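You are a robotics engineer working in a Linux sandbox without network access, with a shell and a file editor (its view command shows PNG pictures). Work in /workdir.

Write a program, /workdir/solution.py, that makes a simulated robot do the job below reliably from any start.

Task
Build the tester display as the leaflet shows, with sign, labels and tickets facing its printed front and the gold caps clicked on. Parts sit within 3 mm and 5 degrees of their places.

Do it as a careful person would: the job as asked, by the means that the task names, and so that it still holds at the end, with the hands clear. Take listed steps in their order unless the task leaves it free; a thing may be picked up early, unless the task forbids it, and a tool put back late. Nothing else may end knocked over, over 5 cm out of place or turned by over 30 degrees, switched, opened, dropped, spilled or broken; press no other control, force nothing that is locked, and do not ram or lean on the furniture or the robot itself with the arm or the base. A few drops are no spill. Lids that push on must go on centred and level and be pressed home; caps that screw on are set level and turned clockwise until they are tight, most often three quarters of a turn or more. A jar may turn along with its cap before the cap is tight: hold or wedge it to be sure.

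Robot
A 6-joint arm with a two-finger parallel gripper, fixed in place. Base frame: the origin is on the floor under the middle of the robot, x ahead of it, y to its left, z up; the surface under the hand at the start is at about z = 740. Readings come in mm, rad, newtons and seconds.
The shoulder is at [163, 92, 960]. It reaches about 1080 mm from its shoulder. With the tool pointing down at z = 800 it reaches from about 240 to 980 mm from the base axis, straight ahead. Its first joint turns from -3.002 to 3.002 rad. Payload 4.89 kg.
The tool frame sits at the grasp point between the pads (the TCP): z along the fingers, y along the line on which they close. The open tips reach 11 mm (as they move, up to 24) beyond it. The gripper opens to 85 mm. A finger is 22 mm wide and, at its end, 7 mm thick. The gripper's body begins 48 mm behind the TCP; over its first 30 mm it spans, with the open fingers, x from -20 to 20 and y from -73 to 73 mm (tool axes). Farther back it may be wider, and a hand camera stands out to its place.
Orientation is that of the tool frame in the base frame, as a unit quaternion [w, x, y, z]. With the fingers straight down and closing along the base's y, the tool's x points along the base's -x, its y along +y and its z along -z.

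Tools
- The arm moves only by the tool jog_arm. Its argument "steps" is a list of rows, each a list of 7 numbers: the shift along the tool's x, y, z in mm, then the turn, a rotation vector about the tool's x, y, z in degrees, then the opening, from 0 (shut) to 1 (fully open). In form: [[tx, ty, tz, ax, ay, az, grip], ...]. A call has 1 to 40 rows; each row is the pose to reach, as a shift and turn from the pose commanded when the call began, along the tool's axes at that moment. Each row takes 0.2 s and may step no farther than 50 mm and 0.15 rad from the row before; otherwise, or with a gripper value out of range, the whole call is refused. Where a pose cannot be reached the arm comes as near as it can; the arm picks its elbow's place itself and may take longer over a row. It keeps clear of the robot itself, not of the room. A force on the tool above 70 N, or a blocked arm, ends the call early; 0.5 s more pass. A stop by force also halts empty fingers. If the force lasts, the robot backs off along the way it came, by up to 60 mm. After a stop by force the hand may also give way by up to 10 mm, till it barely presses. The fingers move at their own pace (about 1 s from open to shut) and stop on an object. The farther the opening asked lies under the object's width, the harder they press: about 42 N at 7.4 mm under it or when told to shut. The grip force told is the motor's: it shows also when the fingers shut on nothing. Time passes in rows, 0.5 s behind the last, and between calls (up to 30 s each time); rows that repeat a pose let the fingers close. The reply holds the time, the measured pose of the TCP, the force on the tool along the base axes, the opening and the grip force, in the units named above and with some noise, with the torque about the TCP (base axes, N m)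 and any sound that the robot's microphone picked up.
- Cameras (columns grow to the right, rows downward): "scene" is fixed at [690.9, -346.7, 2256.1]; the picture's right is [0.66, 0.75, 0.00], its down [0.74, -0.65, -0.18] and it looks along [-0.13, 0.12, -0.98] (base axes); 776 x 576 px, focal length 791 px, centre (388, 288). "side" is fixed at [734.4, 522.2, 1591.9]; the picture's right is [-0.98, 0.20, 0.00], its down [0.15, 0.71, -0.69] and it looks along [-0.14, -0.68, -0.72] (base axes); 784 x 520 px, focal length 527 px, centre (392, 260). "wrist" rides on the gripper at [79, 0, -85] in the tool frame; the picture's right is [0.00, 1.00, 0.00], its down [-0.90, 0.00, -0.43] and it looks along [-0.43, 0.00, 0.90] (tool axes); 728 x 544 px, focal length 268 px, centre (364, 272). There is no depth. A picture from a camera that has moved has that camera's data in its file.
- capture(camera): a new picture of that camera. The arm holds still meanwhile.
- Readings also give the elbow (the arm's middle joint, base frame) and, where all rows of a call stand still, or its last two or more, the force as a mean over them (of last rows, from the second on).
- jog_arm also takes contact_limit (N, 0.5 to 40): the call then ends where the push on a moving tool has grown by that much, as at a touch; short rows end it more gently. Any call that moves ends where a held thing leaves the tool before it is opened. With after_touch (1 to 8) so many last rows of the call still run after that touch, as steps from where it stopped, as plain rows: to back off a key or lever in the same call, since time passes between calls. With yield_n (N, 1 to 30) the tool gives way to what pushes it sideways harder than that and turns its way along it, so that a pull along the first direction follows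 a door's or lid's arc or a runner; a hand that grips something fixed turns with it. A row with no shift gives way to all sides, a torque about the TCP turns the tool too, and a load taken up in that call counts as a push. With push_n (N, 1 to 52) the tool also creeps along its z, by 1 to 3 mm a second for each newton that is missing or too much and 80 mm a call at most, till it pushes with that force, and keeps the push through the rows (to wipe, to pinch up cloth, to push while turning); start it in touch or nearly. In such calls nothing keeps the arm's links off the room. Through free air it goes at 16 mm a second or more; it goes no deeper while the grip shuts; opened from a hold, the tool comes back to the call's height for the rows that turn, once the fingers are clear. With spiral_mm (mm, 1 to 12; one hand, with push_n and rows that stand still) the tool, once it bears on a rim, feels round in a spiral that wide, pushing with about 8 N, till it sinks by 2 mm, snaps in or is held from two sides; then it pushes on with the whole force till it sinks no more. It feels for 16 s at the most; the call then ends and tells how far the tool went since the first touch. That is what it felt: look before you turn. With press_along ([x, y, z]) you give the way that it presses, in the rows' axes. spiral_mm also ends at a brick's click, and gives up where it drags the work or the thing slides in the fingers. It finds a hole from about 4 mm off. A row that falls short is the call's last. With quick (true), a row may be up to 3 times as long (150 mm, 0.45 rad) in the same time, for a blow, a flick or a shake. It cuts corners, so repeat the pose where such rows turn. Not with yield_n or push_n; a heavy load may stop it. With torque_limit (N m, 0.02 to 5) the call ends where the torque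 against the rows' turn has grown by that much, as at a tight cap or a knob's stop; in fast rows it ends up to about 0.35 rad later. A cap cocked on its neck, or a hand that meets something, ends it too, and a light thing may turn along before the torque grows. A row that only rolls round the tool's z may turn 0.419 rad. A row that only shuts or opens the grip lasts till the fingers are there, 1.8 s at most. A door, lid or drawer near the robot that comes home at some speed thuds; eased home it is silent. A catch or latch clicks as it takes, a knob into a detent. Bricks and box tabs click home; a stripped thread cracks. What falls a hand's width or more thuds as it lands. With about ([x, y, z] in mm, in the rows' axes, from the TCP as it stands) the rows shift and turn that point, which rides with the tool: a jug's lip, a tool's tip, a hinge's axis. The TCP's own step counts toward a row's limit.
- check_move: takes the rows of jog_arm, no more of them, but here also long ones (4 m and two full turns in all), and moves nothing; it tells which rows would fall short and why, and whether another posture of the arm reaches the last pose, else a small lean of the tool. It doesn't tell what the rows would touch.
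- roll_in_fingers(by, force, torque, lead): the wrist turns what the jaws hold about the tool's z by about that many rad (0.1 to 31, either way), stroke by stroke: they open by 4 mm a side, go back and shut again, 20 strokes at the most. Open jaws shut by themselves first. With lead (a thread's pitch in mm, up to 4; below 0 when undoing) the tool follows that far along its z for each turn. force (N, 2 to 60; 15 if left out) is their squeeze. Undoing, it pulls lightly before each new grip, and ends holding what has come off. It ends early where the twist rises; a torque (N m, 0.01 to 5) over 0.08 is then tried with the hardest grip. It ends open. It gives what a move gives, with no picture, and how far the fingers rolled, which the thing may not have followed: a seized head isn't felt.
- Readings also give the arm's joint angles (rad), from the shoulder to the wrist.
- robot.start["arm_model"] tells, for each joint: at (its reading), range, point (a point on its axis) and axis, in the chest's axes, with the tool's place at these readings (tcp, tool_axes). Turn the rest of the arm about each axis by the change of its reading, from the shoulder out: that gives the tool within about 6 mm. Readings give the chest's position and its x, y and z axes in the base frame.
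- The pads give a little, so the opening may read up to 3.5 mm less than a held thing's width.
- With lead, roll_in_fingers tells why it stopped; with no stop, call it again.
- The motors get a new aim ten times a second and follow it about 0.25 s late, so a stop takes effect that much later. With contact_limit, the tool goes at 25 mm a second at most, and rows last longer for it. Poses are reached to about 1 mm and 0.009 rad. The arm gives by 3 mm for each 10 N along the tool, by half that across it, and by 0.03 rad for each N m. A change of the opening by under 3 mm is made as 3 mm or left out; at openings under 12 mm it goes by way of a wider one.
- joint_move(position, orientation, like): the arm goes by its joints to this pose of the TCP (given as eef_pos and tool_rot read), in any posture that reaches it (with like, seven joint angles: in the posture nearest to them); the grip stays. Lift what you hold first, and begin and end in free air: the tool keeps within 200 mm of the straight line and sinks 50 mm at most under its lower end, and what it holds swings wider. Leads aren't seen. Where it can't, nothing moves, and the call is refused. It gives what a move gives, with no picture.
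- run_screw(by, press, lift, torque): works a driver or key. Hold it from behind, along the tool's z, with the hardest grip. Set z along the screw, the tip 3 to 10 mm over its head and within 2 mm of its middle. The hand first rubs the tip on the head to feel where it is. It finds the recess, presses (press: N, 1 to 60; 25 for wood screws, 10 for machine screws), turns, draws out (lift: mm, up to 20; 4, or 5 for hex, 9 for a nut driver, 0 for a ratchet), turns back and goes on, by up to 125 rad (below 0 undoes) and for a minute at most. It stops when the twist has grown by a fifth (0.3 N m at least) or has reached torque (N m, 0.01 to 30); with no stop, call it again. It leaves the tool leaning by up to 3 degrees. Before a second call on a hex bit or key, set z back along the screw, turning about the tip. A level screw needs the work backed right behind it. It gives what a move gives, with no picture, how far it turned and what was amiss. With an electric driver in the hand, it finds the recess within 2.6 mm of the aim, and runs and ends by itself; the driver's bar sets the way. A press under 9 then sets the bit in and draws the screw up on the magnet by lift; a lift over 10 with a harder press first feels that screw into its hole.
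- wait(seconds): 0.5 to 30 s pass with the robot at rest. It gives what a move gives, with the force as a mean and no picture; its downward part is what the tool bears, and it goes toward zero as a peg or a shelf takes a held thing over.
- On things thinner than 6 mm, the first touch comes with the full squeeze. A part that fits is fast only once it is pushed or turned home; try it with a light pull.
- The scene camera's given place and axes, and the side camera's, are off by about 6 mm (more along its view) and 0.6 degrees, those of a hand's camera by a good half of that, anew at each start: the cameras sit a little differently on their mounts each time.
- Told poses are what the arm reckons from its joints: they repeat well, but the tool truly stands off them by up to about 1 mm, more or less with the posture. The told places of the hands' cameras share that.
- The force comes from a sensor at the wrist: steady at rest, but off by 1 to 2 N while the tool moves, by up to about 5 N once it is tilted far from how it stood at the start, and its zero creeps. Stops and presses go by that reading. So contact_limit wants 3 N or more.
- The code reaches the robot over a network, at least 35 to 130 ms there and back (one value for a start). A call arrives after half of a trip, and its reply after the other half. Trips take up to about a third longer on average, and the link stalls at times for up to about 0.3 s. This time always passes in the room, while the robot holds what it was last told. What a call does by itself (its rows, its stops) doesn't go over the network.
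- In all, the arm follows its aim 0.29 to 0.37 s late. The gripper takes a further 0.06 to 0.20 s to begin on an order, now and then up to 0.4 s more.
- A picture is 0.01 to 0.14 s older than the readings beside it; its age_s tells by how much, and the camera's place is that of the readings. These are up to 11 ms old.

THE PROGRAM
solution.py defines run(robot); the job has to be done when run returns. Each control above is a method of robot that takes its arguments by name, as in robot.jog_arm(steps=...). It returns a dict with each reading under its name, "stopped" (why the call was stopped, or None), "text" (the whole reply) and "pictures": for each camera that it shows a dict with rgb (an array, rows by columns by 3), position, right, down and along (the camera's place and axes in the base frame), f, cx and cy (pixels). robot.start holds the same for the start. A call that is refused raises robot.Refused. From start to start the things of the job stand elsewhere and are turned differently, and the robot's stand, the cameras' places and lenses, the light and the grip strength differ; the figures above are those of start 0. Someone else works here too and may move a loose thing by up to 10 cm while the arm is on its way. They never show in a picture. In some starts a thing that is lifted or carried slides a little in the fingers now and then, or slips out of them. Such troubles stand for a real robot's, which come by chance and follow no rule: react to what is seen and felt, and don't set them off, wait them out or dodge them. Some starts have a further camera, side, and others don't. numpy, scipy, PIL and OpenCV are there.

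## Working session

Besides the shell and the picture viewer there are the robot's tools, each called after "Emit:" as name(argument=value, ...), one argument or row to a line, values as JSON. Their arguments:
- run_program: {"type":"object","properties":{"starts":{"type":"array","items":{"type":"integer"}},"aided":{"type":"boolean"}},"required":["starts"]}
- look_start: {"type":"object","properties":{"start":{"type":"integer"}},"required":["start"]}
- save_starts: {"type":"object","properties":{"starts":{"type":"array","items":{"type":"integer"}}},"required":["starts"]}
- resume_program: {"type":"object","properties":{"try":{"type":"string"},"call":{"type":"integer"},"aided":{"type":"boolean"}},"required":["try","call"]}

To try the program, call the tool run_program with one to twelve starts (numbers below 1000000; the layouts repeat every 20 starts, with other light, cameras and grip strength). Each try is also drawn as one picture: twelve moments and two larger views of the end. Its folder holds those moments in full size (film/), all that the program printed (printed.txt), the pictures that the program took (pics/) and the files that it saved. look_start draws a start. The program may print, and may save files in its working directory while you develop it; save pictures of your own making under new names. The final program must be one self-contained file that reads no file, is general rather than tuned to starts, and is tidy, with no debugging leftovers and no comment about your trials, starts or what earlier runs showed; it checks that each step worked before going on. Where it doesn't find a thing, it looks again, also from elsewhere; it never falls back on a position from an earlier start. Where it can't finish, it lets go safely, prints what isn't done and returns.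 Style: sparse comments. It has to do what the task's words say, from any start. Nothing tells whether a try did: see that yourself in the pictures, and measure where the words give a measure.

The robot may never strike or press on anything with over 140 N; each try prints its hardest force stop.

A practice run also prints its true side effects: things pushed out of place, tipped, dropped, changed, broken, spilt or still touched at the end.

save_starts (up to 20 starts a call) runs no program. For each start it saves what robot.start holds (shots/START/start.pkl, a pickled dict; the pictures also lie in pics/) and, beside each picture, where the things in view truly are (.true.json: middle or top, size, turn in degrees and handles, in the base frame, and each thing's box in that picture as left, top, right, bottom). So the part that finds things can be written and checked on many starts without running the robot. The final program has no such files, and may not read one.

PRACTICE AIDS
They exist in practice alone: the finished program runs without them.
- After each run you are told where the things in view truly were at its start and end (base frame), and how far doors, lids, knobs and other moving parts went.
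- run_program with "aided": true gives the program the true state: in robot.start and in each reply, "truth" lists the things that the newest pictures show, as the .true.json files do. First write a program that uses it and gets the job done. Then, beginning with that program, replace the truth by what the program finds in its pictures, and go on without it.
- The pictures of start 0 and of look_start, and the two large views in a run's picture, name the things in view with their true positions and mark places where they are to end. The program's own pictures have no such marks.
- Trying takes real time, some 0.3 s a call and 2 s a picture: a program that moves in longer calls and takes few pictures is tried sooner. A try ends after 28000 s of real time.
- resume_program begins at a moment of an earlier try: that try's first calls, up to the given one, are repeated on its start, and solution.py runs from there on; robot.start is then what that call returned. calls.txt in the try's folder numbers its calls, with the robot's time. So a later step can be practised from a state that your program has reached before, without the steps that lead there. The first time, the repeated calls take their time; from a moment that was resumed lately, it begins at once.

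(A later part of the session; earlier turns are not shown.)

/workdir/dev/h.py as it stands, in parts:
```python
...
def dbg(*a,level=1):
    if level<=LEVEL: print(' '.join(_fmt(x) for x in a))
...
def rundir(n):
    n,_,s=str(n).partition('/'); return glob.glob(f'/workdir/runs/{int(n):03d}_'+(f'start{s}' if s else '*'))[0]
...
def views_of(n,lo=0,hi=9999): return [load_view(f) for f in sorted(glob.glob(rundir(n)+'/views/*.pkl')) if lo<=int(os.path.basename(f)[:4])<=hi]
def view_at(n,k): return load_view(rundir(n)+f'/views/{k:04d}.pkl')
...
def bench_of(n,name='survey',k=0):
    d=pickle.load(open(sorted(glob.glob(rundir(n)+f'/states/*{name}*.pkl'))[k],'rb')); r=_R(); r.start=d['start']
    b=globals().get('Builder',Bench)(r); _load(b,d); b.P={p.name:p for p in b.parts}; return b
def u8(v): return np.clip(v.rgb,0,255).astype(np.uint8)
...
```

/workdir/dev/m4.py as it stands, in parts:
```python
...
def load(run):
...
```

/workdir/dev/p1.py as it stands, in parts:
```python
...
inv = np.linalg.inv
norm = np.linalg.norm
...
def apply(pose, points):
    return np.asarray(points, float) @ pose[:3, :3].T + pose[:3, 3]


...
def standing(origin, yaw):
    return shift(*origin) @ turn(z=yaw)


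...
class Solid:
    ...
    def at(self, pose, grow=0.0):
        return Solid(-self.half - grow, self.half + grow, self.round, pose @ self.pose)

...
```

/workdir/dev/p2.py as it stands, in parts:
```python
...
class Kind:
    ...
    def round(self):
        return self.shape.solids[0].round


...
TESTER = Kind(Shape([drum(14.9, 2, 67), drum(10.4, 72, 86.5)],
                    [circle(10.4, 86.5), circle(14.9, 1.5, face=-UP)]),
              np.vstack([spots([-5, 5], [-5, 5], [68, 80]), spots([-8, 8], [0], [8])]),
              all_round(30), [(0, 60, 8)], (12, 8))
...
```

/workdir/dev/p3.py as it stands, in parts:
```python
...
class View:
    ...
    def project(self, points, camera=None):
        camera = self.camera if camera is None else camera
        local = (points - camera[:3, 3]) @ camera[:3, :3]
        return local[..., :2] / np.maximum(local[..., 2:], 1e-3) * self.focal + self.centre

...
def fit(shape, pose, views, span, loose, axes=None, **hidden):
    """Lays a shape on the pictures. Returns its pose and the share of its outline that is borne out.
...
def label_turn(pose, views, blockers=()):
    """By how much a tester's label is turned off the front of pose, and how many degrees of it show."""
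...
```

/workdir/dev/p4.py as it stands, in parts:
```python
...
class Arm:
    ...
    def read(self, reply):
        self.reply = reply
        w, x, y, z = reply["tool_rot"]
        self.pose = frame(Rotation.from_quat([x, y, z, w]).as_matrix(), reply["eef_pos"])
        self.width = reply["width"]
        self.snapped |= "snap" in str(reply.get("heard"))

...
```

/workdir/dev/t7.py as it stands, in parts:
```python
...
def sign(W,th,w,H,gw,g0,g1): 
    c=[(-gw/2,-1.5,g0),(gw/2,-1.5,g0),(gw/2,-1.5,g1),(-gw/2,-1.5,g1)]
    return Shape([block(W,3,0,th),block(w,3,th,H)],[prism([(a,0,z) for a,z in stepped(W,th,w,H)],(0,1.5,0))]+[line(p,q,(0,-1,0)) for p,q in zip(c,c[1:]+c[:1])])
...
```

```bash
cd /workdir; awk '/^#134 /,/^#135 /' runs/017_start18/texts.txt | cut -c1-400; awk '/^#138 /,/^#139 /' runs/017_start18/texts.txt | cut -c1-400;  grep -h "top press\|click" runs/017_*/dbg.txt | cut -c1-150; grep -h "descent.*snap" runs/017_*/dbg.txt | wc -l; cat runs/017_start18/calls.txt | sed -n 130,140p | cut -c1-200
```

```text
#134 time: 282.2
eef_pos: [842.5, -401.0, 995.1]
tool_rot: [0.177, -0.216, 0.96, 0.033]
force: [-1.2, 0.2, 20.9]
moment: [0.02, -0.3, -0.02]
width: 24.8
grip_force: 32.4
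joint angles: [-0.716, 0.878, 0.0, 0.759, 1.799, 1.246, -1.131]
elbow: [311.1, -208.9, 1231.0]
joints allow a turn about the tool's z of: [4.189, -1.92]
chest position: [-0.5, 0.3, 959.9]
chest axes: [[1.0, 0.0, 0.0006], [0.0, 1.0, -0.0003], [-0.0006, 0.0003, 1.0]]
#135 time: 284.2
#138 time: 288.5
eef_pos: [848.4, -397.4, 1021.6]
tool_rot: [0.172, -0.215, 0.961, 0.038]
force: [-1.0, -0.3, -1.3]
moment: [0.03, -0.21, 0.0]
width: 0.0
grip_force: 28.6
joint angles: [-0.707, 0.897, 0.0, 0.653, 1.702, 1.25, -1.122]
elbow: [317.0, -210.0, 1225.1]
joints allow a turn about the tool's z of: [4.189, -1.92]
chest position: [0.1, -0.0, 959.9]
chest axes: [[1.0, -0.0001, -0.0001], [0.0001, 1.0, 0.0001], [0.0001, -0.0001, 1.0]]
stopped in row 1: the held thing left the tool; the commanded pose is now the measured one
#141 time: 290.7
eef_pos: [848.3, -397.3, 1021.8]
tool_rot: [0.172, -0.215, 0.961, 0.038]
force: [-1.2, 0.0, -1.0]
mean force: [-1.23, -0.02, -0.86]
moment: [-0.01, -0.22, -0.03]
width: 84.8
grip_force: 0.0
joint angles: [-0.707, 0.895, 0.0, 0.654, 1.702, 1.25, -1.124]
elbow: [317.2, -210.0, 1226.0]
joints allow a turn about the tool's z of: [4.189, -1.92]
chest position: [-0.0, 0.1, 959.9]
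chest axes: [[1.0, 0.0, 0.0], [0.0, 1.0, 0.0], [0.0, 0.0, 1.0]]
#142 time: 294.6
eef_pos: [864.4, -122.3, 1067.6]
tool_rot: [0.001, 0.384, 0.923, 0.001]
force: [-0.2, -0.2, 0.1]
moment: [0.04, -0.05, -0.01]
width: 84.8
grip_force: 0.0
joint angles: [-0.318, 0.834, 0.0, 0.574, 1.41, 1.569, 0.471]
elbow: [361.0, -91.0, 1246.1]
joints allow a turn about the tool's z of: [2.443, -3.491]
chest position: [-0.0, 0.1, 959.9]
chest axes: [[1.0, 0.0, 0.0], [0.0, 1.0, 0.0], [0.0, 0.0, 1.0]]
#144 time: 297.1
eef_pos: [728.5, -281.6, 1067.8]
tool_rot: [0.002, 0.384, 0.923, 0.001]
force: [0.2, 0.2, -0.2]
moment: [-0.01, 0.04, -0.01]
width: 84.8
grip_force: 0.0
joint angles: [-0.585, 0.545, 0.0, 1.063, 1.611, 1.567, 0.202]
elbow: [247.2, -116.0, 1323.7]
joints allow a turn about the tool's z of: [2.793, -3.142]
chest position: [-0.0, 0.1, 959.9]
chest axes: [[1.0, -0.0001, 0.0], [0.0001, 1.0, 0.0], [0.0, 0.0, 1.0]]
#146 time: 299.6
eef_pos: [572.8, -437.6, 1067.8]
tool_rot: [0.0, 0.383, 0.924, 0.0]
force: [0.4, 0.4, 0.1]
moment: [-0.03, 0.06, 0.0]
width: 84.8
grip_force: 0.0
joint angles: [-0.906, 0.414, 0.0, 1.257, 1.67, 1.573, -0.119]
elbow: [171.0, -130.1, 1349.0]
joints allow a turn about the tool's z of: [3.142, -2.793]
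chest position: [-0.0, 0.1, 959.9]
chest axes: [[1.0, -0.0001, 0.0], [0.0001, 1.0, 0.0], [0.0, 0.0, 1.0]]
#148 time: 302.1
eef_pos: [417.1, -593.2, 1067.8]
tool_rot: [-0.001, 0.383, 0.924, 0.0]
force: [0.1, 0.1, 0.4]
moment: [0.01, 0.03, -0.01]
width: 84.8
grip_force: 0.0
joint angles: [-1.223, 0.461, 0.0, 1.189, 1.648, 1.573, -0.436]
elbow: [131.0, -175.2, 1340.7]
joints allow a turn about the tool's z of: [3.491, -2.618]
chest position: [-0.0, -0.0, 959.9]
chest axes: [[1.0, -0.0001, 0.0], [0.0001, 1.0, 0.0001], [0.0, -0.0001, 1.0]]
#150 time: 304.1
eef_pos: [354.4, -445.4, 1075.3]
tool_rot: [0.199, 0.372, 0.903, -0.084]
force: [0.2, 0.7, -1.0]
moment: [-0.11, -0.02, -0.08]
width: 84.8
grip_force: 0.0
joint angles: [-1.347, -0.122, 0.0, 2.016, 2.271, 1.344, -0.524]
elbow: [54.9, 52.0, 1381.8]
joints allow a turn about the tool's z of: [3.491, -2.443]
chest position: [-0.0, 0.2, 959.9]
chest axes: [[1.0, 0.0, 0.0], [0.0, 1.0, -0.0001], [0.0, 0.0001, 1.0]]
#152 time: 306.9
eef_pos: [545.2, -254.2, 1074.3]
tool_rot: [0.201, 0.373, 0.902, -0.084]
force: [-0.6, 0.3, -0.6]
moment: [-0.05, -0.11, -0.02]
width: 84.8
grip_force: 0.0
joint angles: [-0.716, -0.068, 0.0, 1.984, 2.354, 1.6, 0.061]
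elbow: [42.9, 24.0, 1384.1]
joints allow a turn about the tool's z of: [2.967, -2.967]
chest position: [-0.0, 0.1, 959.9]
chest axes: [[1.0, 0.0001, 0.0], [-0.0001, 1.0, 0.0], [0.0, 0.0, 1.0]]
#154 time: 309.7
eef_pos: [736.4, -63.7, 1075.0]
tool_rot: [0.201, 0.373, 0.902, -0.084]
force: [-0.4, -0.1, -1.1]
moment: [-0.03, -0.08, -0.01]
width: 84.8
grip_force: 0.0
joint angles: [-0.209, 0.284, 0.0, 1.571, 2.231, 1.805, 0.531]
elbow: [177.7, -18.0, 1368.2]
joints allow a turn about the tool's z of: [2.443, -3.491]
chest position: [-0.0, 0.1, 959.9]
chest axes: [[1.0, 0.0001, 0.0], [-0.0001, 1.0, 0.0], [0.0, 0.0, 1.0]]
#156 time: 328.5
eef_pos: [736.4, -63.8, 1075.0]
tool_rot: [0.201, 0.373, 0.902, -0.083]
force: [-0.6, -0.4, -0.6]
mean force: [-0.57, -0.09, -0.9]
moment: [0.03, -0.09, 0.0]
width: 84.8
grip_force: 0.0
joint angles: [-0.209, 0.284, 0.0, 1.573, 2.232, 1.805, 0.531]
elbow: [177.7, -18.0, 1368.2]
joints allow a turn about the tool's z of: [2.443, -3.491]
chest position: [-0.0, 0.1, 959.9]
chest axes: [[1.0, 0.0, 0.0], [0.0, 1.0, 0.0], [0.0, 0.0, 1.0]]
#157 time: 330.7
eef_pos: [736.4, -63.8, 1075.0]
tool_rot: [0.201, 0.373, 0.902, -0.083]
force: [-0.7, 0.1, -0.9]
mean force: [-0.59, -0.09, -0.93]
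moment: [-0.04, -0.12, -0.01]
width: 38.4
grip_force: 0.1
joint angles: [-0.209, 0.284, 0.0, 1.573, 2.232, 1.805, 0.531]
elbow: [177.7, -18.0, 1368.2]
joints allow a turn about the tool's z of: [2.443, -3.491]
chest position: [-0.0, 0.1, 959.9]
chest axes: [[1.0, 0.0, 0.0], [0.0, 1.0, 0.0], [0.0, 0.0, 1.0]]
#158 time: 334.4
eef_pos: [764.6, -127.7, 809.1]
tool_rot: [0.17, -0.212, 0.961, 0.038]
force: [-1.2, 0.3, 0.0]
moment: [-0.06, -0.18, -0.03]
width: 38.4
grip_force: 0.1
joint angles: [-0.463, 0.668, 0.0, 1.695, 2.587, 1.297, -0.866]
elbow: [298.9, -111.0, 1294.1]
joints allow a turn about the tool's z of: [3.84, -2.094]
chest position: [-0.0, 0.1, 959.9]
chest axes: [[1.0, 0.0, 0.0], [0.0, 1.0, 0.0], [0.0, 0.0, 1.0]]
#160 time: 335.5
eef_pos: [764.6, -127.7, 800.2]
tool_rot: [0.17, -0.213, 0.961, 0.039]
force: [-1.0, 0.2, -0.1]
moment: [-0.04, -0.16, -0.02]
width: 38.4
grip_force: 0.1
joint angles: [-0.463, 0.684, 0.0, 1.698, 2.604, 1.297, -0.866]
elbow: [304.1, -113.0, 1289.0]
joints allow a turn about the tool's z of: [3.84, -2.094]
chest position: [-0.0, 0.1, 959.9]
chest axes: [[1.0, 0.0, 0.0], [0.0, 1.0, 0.0], [0.0, 0.0, 1.0]]
#161 time: 336.4
eef_pos: [765.4, -127.6, 800.1]
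tool_rot: [0.17, -0.212, 0.961, 0.038]
force: [-1.3, 0.0, -0.2]
moment: [-0.02, -0.2, -0.02]
width: 38.4
grip_force: 0.1
joint angles: [-0.461, 0.686, 0.0, 1.695, 2.604, 1.297, -0.864]
elbow: [304.1, -113.0, 1289.0]
joints allow a turn about the tool's z of: [3.84, -2.094]
chest position: [-0.0, 0.1, 959.9]
chest axes: [[1.0, 0.0, 0.0], [0.0, 1.0, 0.0], [0.0, 0.0, 1.0]]
#162 time: 337.3
eef_pos: [765.4, -127.6, 800.2]
tool_rot: [0.17, -0.212, 0.961, 0.038]
force: [-1.2, 0.5, -0.4]
moment: [-0.08, -0.2, -0.04]
width: 38.4
grip_force: 0.0
joint angles: [-0.461, 0.686, 0.0, 1.695, 2.604, 1.297, -0.864]
elbow: [304.1, -113.0, 1289.0]
joints allow a turn about the tool's z of: [3.84, -2.094]
chest position: [-0.0, 0.1, 959.9]
chest axes: [[1.0, 0.0, 0.0], [0.0, 1.0, 0.0], [0.0, 0.0, 1.0]]
#163 time: 338.1
eef_pos: [764.6, -128.8, 800.3]
tool_rot: [0.17, -0.212, 0.961, 0.038]
force: [-1.3, 0.4, -0.2]
moment: [-0.07, -0.2, -0.03]
width: 38.4
grip_force: 0.0
joint angles: [-0.463, 0.684, 0.0, 1.696, 2.604, 1.297, -0.867]
elbow: [304.3, -114.0, 1289.1]
joints allow a turn about the tool's z of: [3.84, -2.094]
chest position: [-0.0, 0.1, 959.9]
chest axes: [[1.0, 0.0, 0.0], [0.0, 1.0, 0.0], [0.0, 0.0, 1.0]]
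#164 time: 339.8
eef_pos: [764.9, -128.9, 776.2]
tool_rot: [0.171, -0.212, 0.961, 0.039]
force: [-1.2, 0.2, 0.3]
moment: [-0.05, -0.19, -0.02]
width: 38.4
grip_force: 0.0
joint angles: [-0.463, 0.728, 0.0, 1.7, 2.651, 1.297, -0.867]
elbow: [315.7, -120.0, 1277.9]
joints allow a turn about the tool's z of: [3.84, -2.094]
chest position: [-0.0, 0.1, 959.9]
chest axes: [[1.0, 0.0, 0.0], [0.0, 1.0, 0.0], [0.0, 0.0, 1.0]]
#165 time: 340.7
eef_pos: [764.8, -127.7, 776.2]
tool_rot: [0.17, -0.212, 0.961, 0.038]
force: [-0.8, 0.2, -0.1]
moment: [-0.03, -0.15, -0.01]
width: 38.4
grip_force: 0.0
joint angles: [-0.461, 0.726, 0.0, 1.702, 2.653, 1.297, -0.866]
elbow: [316.0, -118.9, 1278.1]
joints allow a turn about the tool's z of: [3.84, -2.094]
chest position: [-0.0, 0.1, 959.9]
chest axes: [[1.0, 0.0, 0.0], [0.0, 1.0, 0.0], [0.0, 0.0, 1.0]]
#166 time: 342.2
eef_pos: [764.8, -127.7, 776.3]
tool_rot: [0.17, -0.212, 0.961, 0.038]
force: [-0.8, 0.3, -0.1]
mean force: [-0.86, 0.09, -0.04]
moment: [-0.05, -0.17, -0.01]
width: 24.8
grip_force: 36.0
joint angles: [-0.463, 0.726, 0.0, 1.702, 2.651, 1.297, -0.866]
elbow: [316.0, -118.9, 1278.1]
joints allow a turn about the tool's z of: [3.84, -2.094]
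chest position: [-0.0, 0.1, 959.9]
chest axes: [[1.0, 0.0, 0.0], [0.0, 1.0, 0.0], [0.0, 0.0, 1.0]]
#167 time: 344.1
eef_pos: [765.2, -127.7, 812.6]
tool_rot: [0.17, -0.213, 0.961, 0.039]
force: [-0.9, -0.1, -1.1]
moment: [0.02, -0.17, -0.04]
width: 24.8
grip_force: 35.8
joint angles: [-0.461, 0.663, 0.0, 1.691, 2.578, 1.297, -0.866]
elbow: [298.0, -109.9, 1295.2]
joints allow a turn about the tool's z of: [3.84, -2.094]
chest position: [-0.0, 0.1, 959.9]
chest axes: [[1.0, 0.0, 0.0], [0.0, 1.0, 0.0], [0.0, 0.0, 1.0]]
#168 time: 348.7
eef_pos: [842.8, -399.9, 1021.4]
tool_rot: [0.17, -0.213, 0.962, 0.036]
force: [-1.2, 0.7, -0.2]
moment: [-0.11, -0.18, -0.06]
width: 24.8
grip_force: 36.1
joint angles: [-0.712, 0.883, 0.0, 0.679, 1.712, 1.255, -1.124]
elbow: [313.1, -209.2, 1230.0]
joints allow a turn about the tool's z of: [4.189, -1.92]
chest position: [-0.0, 0.1, 959.9]
chest axes: [[1.0, -0.0001, 0.0], [0.0001, 1.0, 0.0], [0.0, 0.0, 1.0]]
#170 time: 349.8
eef_pos: [843.3, -400.1, 1016.9]
tool_rot: [0.174, -0.214, 0.961, 0.032]
force: [-1.4, 0.4, 15.5]
moment: [-0.09, -0.31, -0.06]
width: 24.8
grip_force: 36.1
joint angles: [-0.714, 0.876, 0.0, 0.707, 1.745, 1.251, -1.126]
elbow: [311.9, -208.2, 1232.0]
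joints allow a turn about the tool's z of: [4.189, -1.92]
chest position: [-0.4, 0.3, 959.9]
chest axes: [[1.0, 0.0, 0.0004], [0.0, 1.0, -0.0002], [-0.0004, 0.0002, 1.0]]
#171 time: 350.7
eef_pos: [843.1, -400.4, 1016.8]
tool_rot: [0.175, -0.214, 0.96, 0.032]
force: [-1.2, 0.3, 16.0]
moment: [-0.1, -0.3, -0.06]
width: 24.8
grip_force: 35.8
joint angles: [-0.714, 0.876, 0.0, 0.707, 1.747, 1.251, -1.126]
elbow: [310.9, -207.8, 1232.0]
joints allow a turn about the tool's z of: [4.189, -1.92]
chest position: [-0.4, 0.3, 959.9]
chest axes: [[1.0, 0.0, 0.0005], [0.0, 1.0, -0.0002], [-0.0005, 0.0002, 1.0]]
#172 time: 351.6
eef_pos: [842.2, -400.4, 1017.0]
tool_rot: [0.175, -0.214, 0.96, 0.032]
force: [-0.9, 0.1, 16.1]
moment: [-0.06, -0.29, -0.05]
width: 24.8
grip_force: 36.3
joint angles: [-0.714, 0.873, 0.0, 0.714, 1.751, 1.251, -1.126]
elbow: [311.0, -207.9, 1233.2]
joints allow a turn about the tool's z of: [4.189, -1.92]
chest position: [-0.4, 0.3, 959.9]
chest axes: [[1.0, 0.0, 0.0005], [0.0, 1.0, -0.0002], [-0.0005, 0.0002, 1.0]]
#173 time: 352.8
eef_pos: [842.2, -400.1, 1015.5]
tool_rot: [0.174, -0.214, 0.961, 0.034]
force: [-1.3, 0.3, 0.2]
moment: [-0.05, -0.24, -0.06]
width: 24.8
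grip_force: 36.2
joint angles: [-0.714, 0.874, 0.0, 0.71, 1.744, 1.25, -1.127]
elbow: [311.1, -207.9, 1232.1]
joints allow a turn about the tool's z of: [4.189, -1.92]
chest position: [-0.0, 0.1, 959.9]
chest axes: [[1.0, 0.0, 0.0], [0.0, 1.0, 0.0], [0.0, 0.0, 1.0]]
heard: snap
stopped in row 3: the force on the tool changed by as much as was asked; the commanded pose now lies on the row's line, as far along as the tool got
#174 time: 353.8
eef_pos: [842.3, -400.7, 1015.3]
tool_rot: [0.174, -0.214, 0.961, 0.035]
force: [-1.3, 0.2, 12.9]
moment: [-0.08, -0.36, -0.06]
width: 24.8
grip_force: 36.4
joint angles: [-0.716, 0.88, 0.0, 0.703, 1.738, 1.248, -1.129]
elbow: [312.1, -208.9, 1231.0]
joints allow a turn about the tool's z of: [4.189, -1.92]
chest position: [-0.3, 0.2, 959.9]
chest axes: [[1.0, 0.0, 0.0004], [0.0, 1.0, -0.0002], [-0.0004, 0.0002, 1.0]]
#175 time: 354.8
eef_pos: [841.4, -402.1, 1013.8]
tool_rot: [0.175, -0.215, 0.96, 0.037]
force: [-0.8, 0.3, 24.7]
moment: [-0.12, -0.39, 0.0]
width: 24.8
grip_force: 36.4
joint angles: [-0.717, 0.881, 0.0, 0.703, 1.738, 1.244, -1.134]
elbow: [311.8, -211.1, 1230.1]
joints allow a turn about the tool's z of: [4.189, -1.92]
chest position: [-0.5, 0.4, 959.9]
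chest axes: [[1.0, 0.0, 0.0006], [0.0, 1.0, -0.0003], [-0.0006, 0.0003, 1.0]]
#176 time: 355.7
eef_pos: [841.9, -401.0, 1012.5]
tool_rot: [0.174, -0.214, 0.96, 0.037]
force: [-0.9, -0.4, 22.3]
moment: [-0.02, -0.4, -0.02]
width: 24.3
grip_force: 34.9
joint angles: [-0.716, 0.883, 0.0, 0.705, 1.74, 1.246, -1.131]
elbow: [311.8, -210.1, 1230.0]
joints allow a turn about the tool's z of: [4.189, -1.92]
chest position: [-0.6, 0.2, 960.0]
chest axes: [[1.0, 0.0, 0.0006], [0.0, 1.0, -0.0003], [-0.0006, 0.0003, 1.0]]
#177 time: 356.7
eef_pos: [842.9, -400.8, 1011.5]
tool_rot: [0.171, -0.214, 0.961, 0.04]
force: [-1.5, 0.0, 0.7]
moment: [-0.03, -0.23, -0.04]
width: 24.3
grip_force: 34.7
joint angles: [-0.716, 0.89, 0.0, 0.689, 1.723, 1.246, -1.129]
elbow: [313.9, -211.0, 1227.8]
joints allow a turn about the tool's z of: [4.189, -1.92]
chest position: [0.1, -0.0, 960.1]
chest axes: [[1.0, 0.0, 0.0], [0.0, 1.0, 0.0], [0.0, 0.0, 1.0]]
stopped in row 3: the force on the tool changed by as much as was asked; the commanded pose now lies on the row's line, as far along as the tool got
#178 time: 357.6
eef_pos: [842.6, -400.1, 1011.4]
tool_rot: [0.169, -0.214, 0.961, 0.039]
force: [-1.1, 0.0, 8.1]
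moment: [-0.06, -0.27, -0.03]
width: 24.3
grip_force: 34.7
joint angles: [-0.714, 0.888, 0.0, 0.693, 1.724, 1.251, -1.129]
elbow: [313.8, -210.0, 1228.0]
joints allow a turn about the tool's z of: [4.189, -1.92]
chest position: [-0.1, 0.1, 960.1]
chest axes: [[1.0, 0.0, 0.0002], [0.0, 1.0, -0.0001], [-0.0002, 0.0001, 1.0]]
#179 time: 358.5
eef_pos: [842.5, -401.3, 1011.4]
tool_rot: [0.17, -0.215, 0.961, 0.038]
force: [-1.3, 0.0, 14.4]
moment: [-0.04, -0.28, -0.04]
width: 24.3
grip_force: 34.5
joint angles: [-0.716, 0.888, 0.0, 0.693, 1.73, 1.251, -1.131]
elbow: [313.8, -210.8, 1228.0]
joints allow a turn about the tool's z of: [4.189, -1.92]
chest position: [-0.3, 0.2, 960.1]
chest axes: [[1.0, 0.0, 0.0004], [0.0, 1.0, -0.0002], [-0.0004, 0.0002, 1.0]]
#180 time: 359.6
eef_pos: [843.5, -400.8, 1011.4]
tool_rot: [0.169, -0.214, 0.961, 0.04]
force: [-1.5, 0.5, 2.6]
moment: [-0.09, -0.25, -0.06]
width: 24.3
grip_force: 34.6
joint angles: [-0.714, 0.894, 0.0, 0.681, 1.716, 1.251, -1.129]
elbow: [315.0, -212.1, 1226.0]
joints allow a turn about the tool's z of: [4.189, -1.92]
chest position: [-0.0, -0.0, 960.1]
chest axes: [[1.0, 0.0, 0.0001], [0.0, 1.0, 0.0], [-0.0001, 0.0, 1.0]]
stopped in row 2: the force on the tool changed by as much as was asked; the commanded pose now lies on the row's line, as far along as the tool got
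#181 time: 360.5
eef_pos: [843.3, -401.0, 1011.3]
tool_rot: [0.17, -0.214, 0.961, 0.039]
force: [-1.3, 0.2, 8.8]
moment: [-0.07, -0.23, -0.05]
< truncated lines 412-2472 >
... angles: [-0.689, 0.944, 0.0, 0.574, 1.634, 1.335, -1.112]
elbow: [329.9, -213.9, 1209.0]
joints allow a turn about the tool's z of: [4.014, -1.92]
chest position: [-0.6, 0.0, 960.0]
chest axes: [[1.0, 0.0, 0.0007], [0.0, 1.0, -0.0003], [-0.0007, 0.0003, 1.0]]
#354 time: 523.6
eef_pos: [846.5, -400.5, 1007.5]
tool_rot: [0.125, -0.214, 0.968, 0.031]
force: [-0.7, -0.2, 2.9]
moment: [0.01, -0.13, -0.01]
width: 24.3
grip_force: 33.9
joint angles: [-0.689, 0.951, 0.0, 0.559, 1.616, 1.335, -1.112]
elbow: [332.0, -214.2, 1207.0]
joints allow a turn about the tool's z of: [4.014, -1.92]
chest position: [-0.1, -0.2, 960.0]
chest axes: [[1.0, 0.0, 0.0001], [0.0, 1.0, 0.0], [-0.0001, 0.0, 1.0]]
stopped in row 2: the force on the tool changed by as much as was asked; the commanded pose now lies on the row's line, as far along as the tool got
#355 time: 524.5
eef_pos: [846.0, -400.7, 1007.3]
tool_rot: [0.127, -0.215, 0.968, 0.029]
force: [-1.1, -0.4, 12.7]
moment: [0.0, -0.17, -0.01]
width: 24.3
grip_force: 34.3
joint angles: [-0.689, 0.946, 0.0, 0.572, 1.63, 1.333, -1.112]
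elbow: [330.1, -213.9, 1208.8]
joints allow a turn about the tool's z of: [4.014, -1.92]
chest position: [-0.3, -0.1, 960.0]
chest axes: [[1.0, 0.0, 0.0004], [0.0, 1.0, -0.0002], [-0.0004, 0.0002, 1.0]]
#356 time: 525.4
eef_pos: [845.9, -399.7, 1007.5]
tool_rot: [0.13, -0.214, 0.968, 0.027]
force: [-1.4, -0.5, 20.7]
moment: [-0.03, -0.25, -0.01]
width: 24.3
grip_force: 33.8
joint angles: [-0.688, 0.937, 0.0, 0.59, 1.646, 1.333, -1.11]
elbow: [329.0, -211.8, 1210.9]
joints allow a turn about the tool's z of: [4.014, -1.92]
chest position: [-0.5, 0.0, 960.0]
chest axes: [[1.0, 0.0, 0.0006], [0.0, 1.0, -0.0003], [-0.0006, 0.0003, 1.0]]
#357 time: 526.5
eef_pos: [845.4, -399.5, 1007.6]
tool_rot: [0.127, -0.215, 0.968, 0.03]
force: [-1.0, -0.2, 4.4]
moment: [0.01, -0.18, -0.01]
width: 24.3
grip_force: 33.4
joint angles: [-0.689, 0.939, 0.0, 0.583, 1.634, 1.333, -1.112]
elbow: [329.2, -212.9, 1210.9]
joints allow a turn about the tool's z of: [4.014, -1.92]
chest position: [-0.1, -0.2, 960.0]
chest axes: [[1.0, 0.0, 0.0001], [0.0, 1.0, 0.0], [-0.0001, 0.0, 1.0]]
stopped in row 3: the force on the tool changed by as much as was asked; the commanded pose now lies on the row's line, as far along as the tool got
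#358 time: 527.4
eef_pos: [845.8, -399.5, 1007.5]
tool_rot: [0.127, -0.214, 0.968, 0.032]
force: [-1.1, -0.3, 12.5]
moment: [0.0, -0.26, 0.0]
width: 24.3
grip_force: 33.9
joint angles: [-0.689, 0.946, 0.0, 0.569, 1.623, 1.332, -1.112]
elbow: [331.1, -214.1, 1208.1]
joints allow a turn about the tool's z of: [4.014, -1.92]
chest position: [-0.3, -0.1, 960.0]
chest axes: [[1.0, 0.0, 0.0004], [0.0, 1.0, -0.0002], [-0.0004, 0.0002, 1.0]]
#359 time: 528.3
eef_pos: [845.4, -398.9, 1007.4]
tool_rot: [0.129, -0.215, 0.968, 0.029]
force: [-1.5, -0.6, 23.1]
moment: [-0.02, -0.31, -0.02]
width: 24.3
grip_force: 34.4
joint angles: [-0.689, 0.937, 0.0, 0.59, 1.641, 1.332, -1.112]
elbow: [329.0, -212.1, 1212.1]
joints allow a turn about the tool's z of: [4.014, -1.92]
chest position: [-0.6, 0.0, 960.0]
chest axes: [[1.0, 0.0, 0.0007], [0.0, 1.0, -0.0003], [-0.0007, 0.0003, 1.0]]
#360 time: 529.2
eef_pos: [845.1, -398.6, 1007.4]
tool_rot: [0.129, -0.215, 0.968, 0.029]
force: [-1.3, -0.4, 22.4]
moment: [-0.03, -0.31, -0.02]
width: 24.3
grip_force: 34.4
joint angles: [-0.689, 0.935, 0.0, 0.593, 1.644, 1.332, -1.112]
elbow: [327.8, -212.0, 1211.9]
joints allow a turn about the tool's z of: [4.014, -1.92]
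chest position: [-0.6, 0.0, 960.0]
chest axes: [[1.0, 0.0, 0.0006], [0.0, 1.0, -0.0003], [-0.0006, 0.0003, 1.0]]
#361 time: 530.4
eef_pos: [844.6, -398.4, 1007.6]
tool_rot: [0.128, -0.214, 0.968, 0.032]
force: [-0.9, -0.5, 3.7]
moment: [0.04, -0.18, -0.01]
width: 24.3
grip_force: 33.2
joint angles: [-0.689, 0.937, 0.0, 0.588, 1.634, 1.332, -1.112]
elbow: [329.0, -212.1, 1211.9]
joints allow a turn about the tool's z of: [4.014, -1.92]
chest position: [-0.1, -0.1, 960.0]
chest axes: [[1.0, 0.0, 0.0001], [0.0, 1.0, -0.0001], [-0.0001, 0.0001, 1.0]]
stopped in row 3: the force on the tool changed by as much as was asked; the commanded pose now lies on the row's line, as far along as the tool got
#362 time: 531.2
eef_pos: [844.3, -398.0, 1007.5]
tool_rot: [0.126, -0.215, 0.968, 0.03]
force: [-0.9, -0.2, 12.7]
moment: [-0.01, -0.28, -0.03]
width: 24.3
grip_force: 33.2
joint angles: [-0.688, 0.934, 0.0, 0.593, 1.639, 1.335, -1.112]
elbow: [328.9, -211.0, 1213.0]
joints allow a turn about the tool's z of: [4.014, -1.92]
chest position: [-0.3, -0.1, 960.0]
chest axes: [[1.0, 0.0, 0.0004], [0.0, 1.0, -0.0002], [-0.0004, 0.0002, 1.0]]
#363 time: 532.1
eef_pos: [844.3, -398.3, 1007.3]
tool_rot: [0.13, -0.215, 0.968, 0.027]
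force: [-0.8, -0.3, 21.7]
moment: [-0.02, -0.31, -0.02]
width: 24.3
grip_force: 33.5
joint angles: [-0.688, 0.93, 0.0, 0.606, 1.653, 1.333, -1.112]
elbow: [326.8, -211.1, 1214.0]
joints allow a turn about the tool's z of: [4.014, -1.92]
chest position: [-0.5, 0.0, 960.0]
chest axes: [[1.0, 0.0, 0.0006], [0.0, 1.0, -0.0003], [-0.0006, 0.0003, 1.0]]
#364 time: 533.0
eef_pos: [844.2, -397.9, 1007.3]
tool_rot: [0.13, -0.215, 0.968, 0.027]
force: [-0.7, -0.4, 22.1]
moment: [-0.02, -0.3, -0.02]
width: 24.3
grip_force: 33.8
joint angles: [-0.688, 0.927, 0.0, 0.609, 1.656, 1.333, -1.112]
elbow: [327.0, -210.9, 1215.2]
joints allow a turn about the tool's z of: [4.014, -1.92]
chest position: [-0.5, 0.0, 960.0]
chest axes: [[1.0, 0.0, 0.0006], [0.0, 1.0, -0.0003], [-0.0006, 0.0003, 1.0]]
#365 time: 534.1
eef_pos: [844.0, -397.7, 1007.5]
tool_rot: [0.127, -0.215, 0.968, 0.03]
force: [-0.6, -0.3, 3.2]
moment: [0.0, -0.12, -0.01]
width: 24.3
grip_force: 33.7
joint angles: [-0.688, 0.93, 0.0, 0.6, 1.642, 1.333, -1.112]
elbow: [328.0, -210.9, 1214.1]
joints allow a turn about the tool's z of: [4.014, -1.92]
chest position: [0.0, 0.2, 959.9]
chest axes: [[1.0, 0.0, 0.0001], [0.0, 1.0, 0.0], [-0.0001, 0.0, 1.0]]
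stopped in row 3: the force on the tool changed by as much as was asked; the commanded pose now lies on the row's line, as far along as the tool got
#366 time: 535.0
eef_pos: [843.3, -396.9, 1007.6]
tool_rot: [0.13, -0.215, 0.967, 0.028]
force: [-0.5, -0.5, 12.5]
moment: [0.01, -0.21, -0.01]
width: 24.3
grip_force: 33.7
joint angles: [-0.688, 0.922, 0.0, 0.618, 1.66, 1.332, -1.112]
elbow: [326.0, -210.1, 1216.9]
joints allow a turn about the tool's z of: [4.014, -1.92]
chest position: [-0.3, 0.3, 959.9]
chest axes: [[1.0, 0.0, 0.0004], [0.0, 1.0, -0.0002], [-0.0004, 0.0002, 1.0]]
#367 time: 535.9
eef_pos: [842.6, -398.0, 1007.4]
tool_rot: [0.129, -0.215, 0.968, 0.028]
force: [-0.2, -0.1, 22.2]
moment: [0.0, -0.33, -0.02]
width: 24.3
grip_force: 33.9
joint angles: [-0.689, 0.923, 0.0, 0.616, 1.656, 1.333, -1.114]
elbow: [326.2, -210.2, 1216.0]
joints allow a turn about the tool's z of: [4.014, -1.92]
chest position: [-0.5, 0.4, 959.9]
chest axes: [[1.0, 0.0, 0.0006], [0.0, 1.0, -0.0003], [-0.0006, 0.0003, 1.0]]
#368 time: 537.0
eef_pos: [842.7, -397.8, 1007.6]
tool_rot: [0.128, -0.215, 0.968, 0.03]
force: [-0.6, 0.2, 3.1]
moment: [-0.05, -0.14, -0.04]
width: 24.3
grip_force: 34.0
joint angles: [-0.689, 0.925, 0.0, 0.609, 1.646, 1.332, -1.114]
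elbow: [326.2, -210.9, 1215.9]
joints allow a turn about the tool's z of: [4.014, -1.92]
chest position: [-0.1, 0.2, 959.9]
chest axes: [[1.0, 0.0, 0.0001], [0.0, 1.0, 0.0], [-0.0001, 0.0, 1.0]]
stopped in row 3: the force on the tool changed by as much as was asked; the commanded pose now lies on the row's line, as far along as the tool got
#369 time: 537.9
eef_pos: [842.8, -398.1, 1007.5]
tool_rot: [0.127, -0.215, 0.968, 0.028]
force: [-0.4, 0.1, 12.1]
moment: [-0.06, -0.24, -0.03]
width: 24.3
grip_force: 33.7
joint angles: [-0.689, 0.925, 0.0, 0.611, 1.651, 1.335, -1.114]
elbow: [326.0, -209.8, 1216.0]
joints allow a turn about the tool's z of: [4.014, -1.92]
chest position: [-0.3, 0.3, 959.9]
chest axes: [[1.0, 0.0, 0.0003], [0.0, 1.0, -0.0002], [-0.0003, 0.0002, 1.0]]
#370 time: 538.8
eef_pos: [841.2, -398.4, 1007.5]
tool_rot: [0.131, -0.212, 0.968, 0.028]
force: [0.2, -0.2, 22.5]
moment: [0.0, -0.32, -0.02]
width: 24.3
grip_force: 34.1
joint angles: [-0.691, 0.916, 0.0, 0.632, 1.669, 1.33, -1.108]
elbow: [324.1, -209.9, 1219.0]
joints allow a turn about the tool's z of: [4.014, -1.92]
chest position: [-0.5, 0.4, 959.9]
chest axes: [[1.0, 0.0, 0.0006], [0.0, 1.0, -0.0003], [-0.0006, 0.0003, 1.0]]
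#371 time: 539.9
eef_pos: [841.3, -398.2, 1007.7]
tool_rot: [0.13, -0.211, 0.968, 0.029]
force: [-0.7, 0.2, 3.7]
moment: [-0.04, -0.18, -0.02]
width: 24.3
grip_force: 34.2
joint angles: [-0.691, 0.916, 0.0, 0.627, 1.66, 1.33, -1.108]
elbow: [324.2, -209.9, 1218.1]
joints allow a turn about the tool's z of: [4.014, -1.92]
chest position: [-0.1, 0.2, 959.9]
chest axes: [[1.0, 0.0, 0.0001], [0.0, 1.0, 0.0], [-0.0001, 0.0, 1.0]]
stopped in row 3: the force on the tool changed by as much as was asked; the commanded pose now lies on the row's line, as far along as the tool got
#372 time: 540.8
eef_pos: [841.3, -398.8, 1007.7]
tool_rot: [0.127, -0.211, 0.969, 0.031]
force: [-0.8, 0.2, 12.3]
moment: [-0.03, -0.33, -0.03]
width: 24.3
grip_force: 34.0
joint angles: [-0.691, 0.925, 0.0, 0.609, 1.646, 1.332, -1.108]
elbow: [326.1, -211.1, 1215.8]
joints allow a turn about the tool's z of: [4.014, -1.92]
chest position: [-0.3, 0.3, 959.9]
chest axes: [[1.0, 0.0, 0.0003], [0.0, 1.0, -0.0002], [-0.0003, 0.0002, 1.0]]
#373 time: 541.7
eef_pos: [840.8, -399.7, 1007.5]
tool_rot: [0.131, -0.216, 0.967, 0.027]
force: [-0.1, 0.0, 22.2]
moment: [0.02, -0.35, -0.01]
width: 24.3
grip_force: 33.6
joint angles: [-0.693, 0.918, 0.0, 0.628, 1.665, 1.33, -1.119]
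elbow: [324.1, -210.2, 1218.1]
joints allow a turn about the tool's z of: [4.014, -1.92]
chest position: [-0.5, 0.5, 959.9]
chest axes: [[1.0, 0.0, 0.0006], [0.0, 1.0, -0.0003], [-0.0006, 0.0003, 1.0]]
#374 time: 542.7
eef_pos: [841.0, -399.7, 1007.7]
tool_rot: [0.13, -0.216, 0.967, 0.031]
force: [-0.6, 0.1, 3.7]
moment: [-0.03, -0.17, -0.01]
width: 24.3
grip_force: 34.6
joint angles: [-0.693, 0.922, 0.0, 0.616, 1.651, 1.33, -1.119]
elbow: [324.9, -210.9, 1217.0]
joints allow a turn about the tool's z of: [4.014, -1.92]
chest position: [-0.1, 0.2, 959.9]
chest axes: [[1.0, 0.0, 0.0001], [0.0, 1.0, 0.0], [-0.0001, 0.0, 1.0]]
stopped in row 2: the force on the tool changed by as much as was asked; the commanded pose now lies on the row's line, as far along as the tool got
#375 time: 543.6
eef_pos: [840.9, -398.9, 1007.3]
tool_rot: [0.129, -0.215, 0.968, 0.028]
force: [-0.2, -0.2, 12.6]
moment: [0.03, -0.26, -0.01]
width: 24.3
grip_force: 33.7
joint angles: [-0.693, 0.918, 0.0, 0.623, 1.658, 1.332, -1.117]
elbow: [324.0, -209.8, 1218.0]
joints allow a turn about the tool's z of: [4.014, -1.92]
chest position: [-0.3, 0.4, 959.9]
chest axes: [[1.0, 0.0, 0.0003], [0.0, 1.0, -0.0002], [-0.0003, 0.0002, 1.0]]
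#376 time: 544.5
eef_pos: [840.4, -400.8, 1007.3]
tool_rot: [0.129, -0.216, 0.967, 0.028]
force: [0.2, 0.3, 21.8]
moment: [0.02, -0.32, -0.01]
width: 24.3
grip_force: 33.3
joint angles: [-0.695, 0.922, 0.0, 0.62, 1.656, 1.332, -1.119]
elbow: [325.1, -211.1, 1217.0]
joints allow a turn about the tool's z of: [4.014, -1.92]
chest position: [-0.5, 0.5, 959.9]
chest axes: [[1.0, 0.0, 0.0006], [0.0, 1.0, -0.0003], [-0.0006, 0.0003, 1.0]]
#377 time: 545.4
eef_pos: [841.2, -400.5, 1007.5]
tool_rot: [0.129, -0.216, 0.967, 0.028]
force: [-0.1, 0.3, 21.9]
moment: [0.01, -0.34, -0.02]
width: 24.3
grip_force: 33.6
joint angles: [-0.693, 0.923, 0.0, 0.614, 1.655, 1.332, -1.119]
elbow: [325.0, -211.2, 1216.2]
joints allow a turn about the tool's z of: [4.014, -1.92]
chest position: [-0.5, 0.5, 959.9]
chest axes: [[1.0, 0.0, 0.0006], [0.0, 1.0, -0.0003], [-0.0006, 0.0003, 1.0]]
#378 time: 546.4
eef_pos: [841.3, -401.0, 1007.4]
tool_rot: [0.129, -0.216, 0.967, 0.028]
force: [-0.1, 0.5, 22.0]
moment: [-0.01, -0.34, -0.01]
width: 24.3
grip_force: 34.0
joint angles: [-0.693, 0.925, 0.0, 0.613, 1.653, 1.332, -1.119]
elbow: [325.9, -212.0, 1216.1]
joints allow a turn about the tool's z of: [4.014, -1.92]
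chest position: [-0.5, 0.5, 959.9]
chest axes: [[1.0, 0.0, 0.0006], [0.0, 1.0, -0.0003], [-0.0006, 0.0003, 1.0]]
#379 time: 547.3
eef_pos: [840.3, -400.7, 1007.3]
tool_rot: [0.129, -0.216, 0.967, 0.028]
force: [0.0, 0.1, 22.5]
moment: [0.04, -0.34, -0.01]
width: 24.3
grip_force: 33.4
joint angles: [-0.695, 0.922, 0.0, 0.62, 1.656, 1.332, -1.119]
elbow: [325.0, -210.9, 1217.1]
joints allow a turn about the tool's z of: [4.014, -1.92]
chest position: [-0.5, 0.5, 959.9]
chest axes: [[1.0, 0.0, 0.0006], [0.0, 1.0, -0.0003], [-0.0006, 0.0003, 1.0]]
#380 time: 548.4
eef_pos: [840.6, -401.8, 1007.6]
tool_rot: [0.128, -0.216, 0.968, 0.03]
force: [-0.6, 0.3, 2.8]
moment: [-0.03, -0.16, -0.03]
width: 24.3
grip_force: 34.0
joint angles: [-0.695, 0.927, 0.0, 0.606, 1.642, 1.33, -1.121]
elbow: [325.0, -212.0, 1215.0]
joints allow a turn about the tool's z of: [4.014, -1.92]
chest position: [-0.1, 0.3, 959.9]
chest axes: [[1.0, 0.0, 0.0001], [0.0, 1.0, -0.0001], [-0.0001, 0.0001, 1.0]]
stopped in row 3: the force on the tool changed by as much as was asked; the commanded pose now lies on the row's line, as far along as the tool got
#381 time: 549.3
eef_pos: [840.3, -400.7, 1007.5]
tool_rot: [0.128, -0.215, 0.968, 0.028]
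force: [0.0, 0.1, 12.1]
moment: [0.03, -0.24, -0.01]
width: 24.3
grip_force: 33.8
joint angles: [-0.693, 0.923, 0.0, 0.614, 1.651, 1.333, -1.119]
elbow: [324.9, -211.0, 1216.1]
joints allow a turn about the tool's z of: [4.014, -1.92]
chest position: [-0.3, 0.3, 959.9]
chest axes: [[1.0, 0.0, 0.0003], [0.0, 1.0, -0.0002], [-0.0003, 0.0002, 1.0]]
1 #114 t=251 c=45 click None [0.70 0.30 23.30]
1 #120 t=262 c=45 top press snap [-0.40 0.30 31.80] [ 0.   -1.11  2.15  0.85 -0.42 -0.02]
1 #137 t=292 c=45 click snap [0.10 0.20 23.20]
1 #121 t=244 c=46 click snap [-1.00 0.50 22.40]
1 #143 t=275 c=47 click snap [-0.90 0.80 21.80]
1 #112 t=244 c=47 click snap [-0.40 0.80 22.90]
1 #133 t=281 c=48 click snap [0.20 0.60 24.00]
1 #112 t=256 c=48 click snap [-0.40 0.50 23.20]
1 #131 t=289 c=48 click snap [-0.40 0.20 24.20]
1 #134 t=282 c=67 click None [-1.20 0.20 20.90]
1 #112 t=239 c=48 click snap [0.10 -0.70 2.70]
1 #132 t=275 c=48 click snap [0.20 -0.30 -0.80]
1 #117 t=239 c=48 click snap [-0.80 0.50 21.40]
1 #136 t=268 c=49 click snap [0.10 0.40 20.00]
1 #109 t=238 c=51 click snap [1.00 -0.70 21.60]
1 #132 t=277 c=52 click None [-0.20 -1.30 22.40]
1 #141 t=290 c=52 top press snap [0.30 -1.00 31.50] [-0.23  0.15  2.54 -0.97 -0.07 -0.03]
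1 #121 t=249 c=50 click snap [-0.20 0.90 21.50]
1 #139 t=284 c=50 click None [-0.40 0.10 21.60]
1 #146 t=296 c=50 top press snap [-0.70 0.10 31.20] [-0.64  0.23  1.74 -0.97  0.01 -0.09]
1
130 276.8 s jog_arm
131 277.7 s jog_arm
132 278.6 s jog_arm
133 280.1 s jog_arm
134 282.2 s jog_arm
135 284.2 s jog_arm
136 286.1 s jog_arm
137 287.7 s jog_arm
138 288.5 s jog_arm
139 288.5 s capture
140 288.6 s capture
```

```bash
cd /workdir
grep -h TROUBLE runs/017_start21/dbg.txt | head -3 | cut -c1-150; cat dev/mont.py | head -20
cat > /tmp/a.py <<'E'
exec(open('dev/h.py').read())
import re
n=int(re.search(r'#(\d+).*TROUBLE',open(rundir('17/21')+'/dbg.txt').read()).group(1))
vs=views_of('17/21',n,n+25); print([v.n for v in vs])
ims=[]
for v in vs[:8]:
    c=v.project(np.array([[498,-359,764.]]))[0].astype(int)
    if 40<c[0]<690 and 40<c[1]<500:
        a=np.pad(u8(v),((80,80),(80,80),(0,0)))[c[1]:c[1]+160,c[0]:c[0]+160]; ims.append(cv2.resize(a,None,fx=2,fy=2,interpolation=cv2.INTER_CUBIC))
from PIL import Image
row=np.hstack(ims[:4])
sc=[cv2.resize(np.array(Image.open(f'shots/{s}/pics/000_scene.png').convert('RGB')),(320,240),interpolation=cv2.INTER_AREA) for s in (1,3,6,8,11,13,16,19)]
W=max(row.shape[1],1280); row=np.pad(row,((0,0),(0,W-row.shape[1]),(0,0)))
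Image.fromarray(np.vstack([row,np.hstack(sc[:4]),np.hstack(sc[4:])])).save('/tmp/o.png')
E
python3 /tmp/a.py
```

```text
1 #244 t=432 c=52 TROUBLE a move stopped (stopped in row 13: the held thing left the tool; the commanded pose is now the measured one) 19.70
import sys
from PIL import Image, ImageDraw
def mont(files,out='/workdir/z.png',cols=2,scale=1,crop=None):
    ims=[Image.open(f).convert('RGB') if isinstance(f,str) else Image.fromarray(f) for f in files]
    if crop: ims=[i.crop(crop) for i in ims]
    if scale!=1: ims=[i.resize((int(i.width*scale),int(i.height*scale)),Image.LANCZOS) for i in ims]
    w=max(i.width for i in ims); h=max(i.height for i in ims)
    im=Image.new('RGB',(w*cols,h*((len(ims)+cols-1)//cols)))
    for k,i in enumerate(ims):
        im.paste(i,((k%cols)*w,(k//cols)*h))
        if isinstance(files[k],str): ImageDraw.Draw(im).text(((k%cols)*w+3,(k//cols)*h+3),files[k][-22:],fill=(255,0,255))
    im.save(out)
[245, 249, 251, 253, 255, 257, 259, 261, 265]
```

View /tmp/o.png

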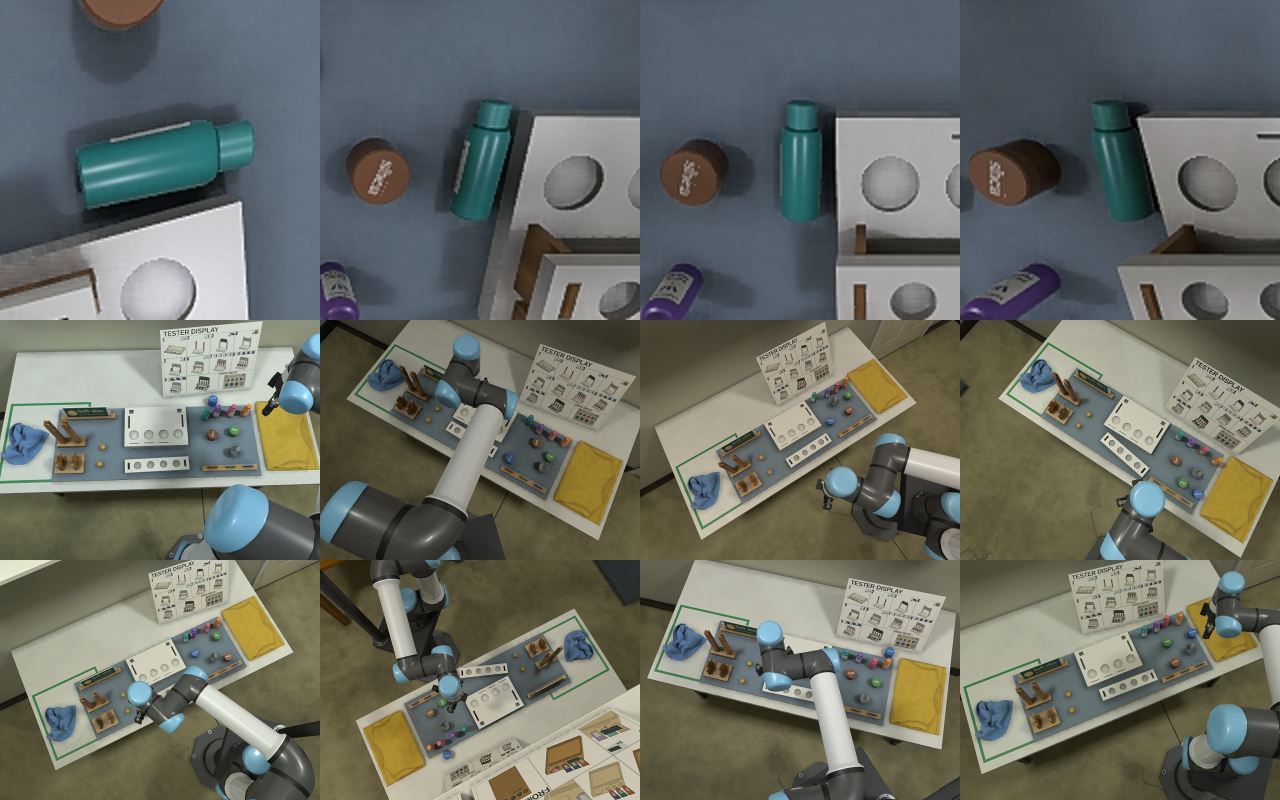

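```bash
cd /workdir; cat > dev/labels.py <<'E'
exec(open('dev/h.py').read())
import collections
def cases(runs):
    for d in runs:
        n=os.path.basename(d).split('_'); key=f'{int(n[0])}/{n[1][5:]}'
        try: b=bench_of(key,'before_left_post')
        except Exception: continue
        for f in sorted(glob.glob(d+'/truth/*.pkl')):
            k=int(os.path.basename(f)[:4])
            if not os.path.exists(d+f'/views/{k:04d}.pkl'): continue
            T=pickle.load(open(f,'rb')); v=None
            ts=[t for t in T if 'tester' in t['name'] and t.get('tilt',0)<3]
            for t in ts:
                v=v or view_at(key,k); v.camera=v.told@b.error
                pose=standing(np.array(t['centre'])-(0,0,44),t['yaw'])
                if norm(v.camera[:3,3]-pose[:3,3])>330: continue
                others=[s.at(standing(np.array(o['centre'])-(0,0,44),0)) for o in ts if o is not t for s in TESTER.shape.bulk]
                yield key,k,t['name'],v,pose,others
if __name__=='__main__':
    out=[]
    for key,k,name,v,pose,others in cases(sorted(glob.glob('runs/017_*'))):
        pose,share=fit(TESTER.shape,pose,[v],(2,2,0,0,0,0),(3,3,.5,0,0,0),blockers=others)
        if share<.6: continue
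        eye=apply(inv(pose),v.camera[:3,3])-(0,0,37)
        az=np.degrees(np.arctan2(eye[0],-eye[1])); el=np.degrees(np.arctan2(eye[2],norm(eye[:2])))
        a,seen=label_turn(pose,[v],others)
        out.append((az,el,norm(eye),a,seen)); 
    o=np.array(out); np.save('/tmp/lab.npy',o)
    for e0,e1 in ((20,45),(45,55),(55,65),(65,80)):
        for a0,a1 in ((0,15),(15,30),(30,60),(60,100)):
            m=(o[:,1]>=e0)&(o[:,1]<e1)&(abs(o[:,0])>=a0)&(abs(o[:,0])<a1)
            if m.sum(): print((e0,e1),(a0,a1),m.sum(),'signed',np.median(o[m,3]*np.sign(o[m,0])),'abs50/90/max',np.percentile(abs(o[m,3]),[50,90,100]),'dist',np.median(o[m,2]).round())
E
python3 dev/labels.py 2>&1 | tail -20
```

```text
(20, 45) (0, 15) 3 signed -8.0 abs50/90/max [  8.  145.6 180. ] dist 245.0
(20, 45) (15, 30) 7 signed 2.0 abs50/90/max [2.  5.2 7. ] dist 217.0
(20, 45) (30, 60) 35 signed 1.0 abs50/90/max [  1.  31. 104.] dist 256.0
(20, 45) (60, 100) 76 signed 1.0 abs50/90/max [1. 3. 4.] dist 271.0
(45, 55) (0, 15) 12 signed 0.5 abs50/90/max [1.  3.8 5. ] dist 147.0
(45, 55) (15, 30) 19 signed 1.0 abs50/90/max [2.  2.4 4. ] dist 152.0
(45, 55) (30, 60) 51 signed 1.0 abs50/90/max [1. 2. 3.] dist 197.0
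(45, 55) (60, 100) 5 signed 0.0 abs50/90/max [0. 1. 1.] dist 218.0
(55, 65) (0, 15) 25 signed 0.0 abs50/90/max [1.  3.6 8. ] dist 183.0
(55, 65) (15, 30) 32 signed 1.0 abs50/90/max [1. 2. 6.] dist 185.0
(55, 65) (30, 60) 14 signed 1.0 abs50/90/max [1. 2. 3.] dist 184.0
(65, 80) (0, 15) 1 signed 1.0 abs50/90/max [1. 1. 1.] dist 173.0
(65, 80) (30, 60) 1 signed -1.0 abs50/90/max [1. 1. 1.] dist 269.0
```

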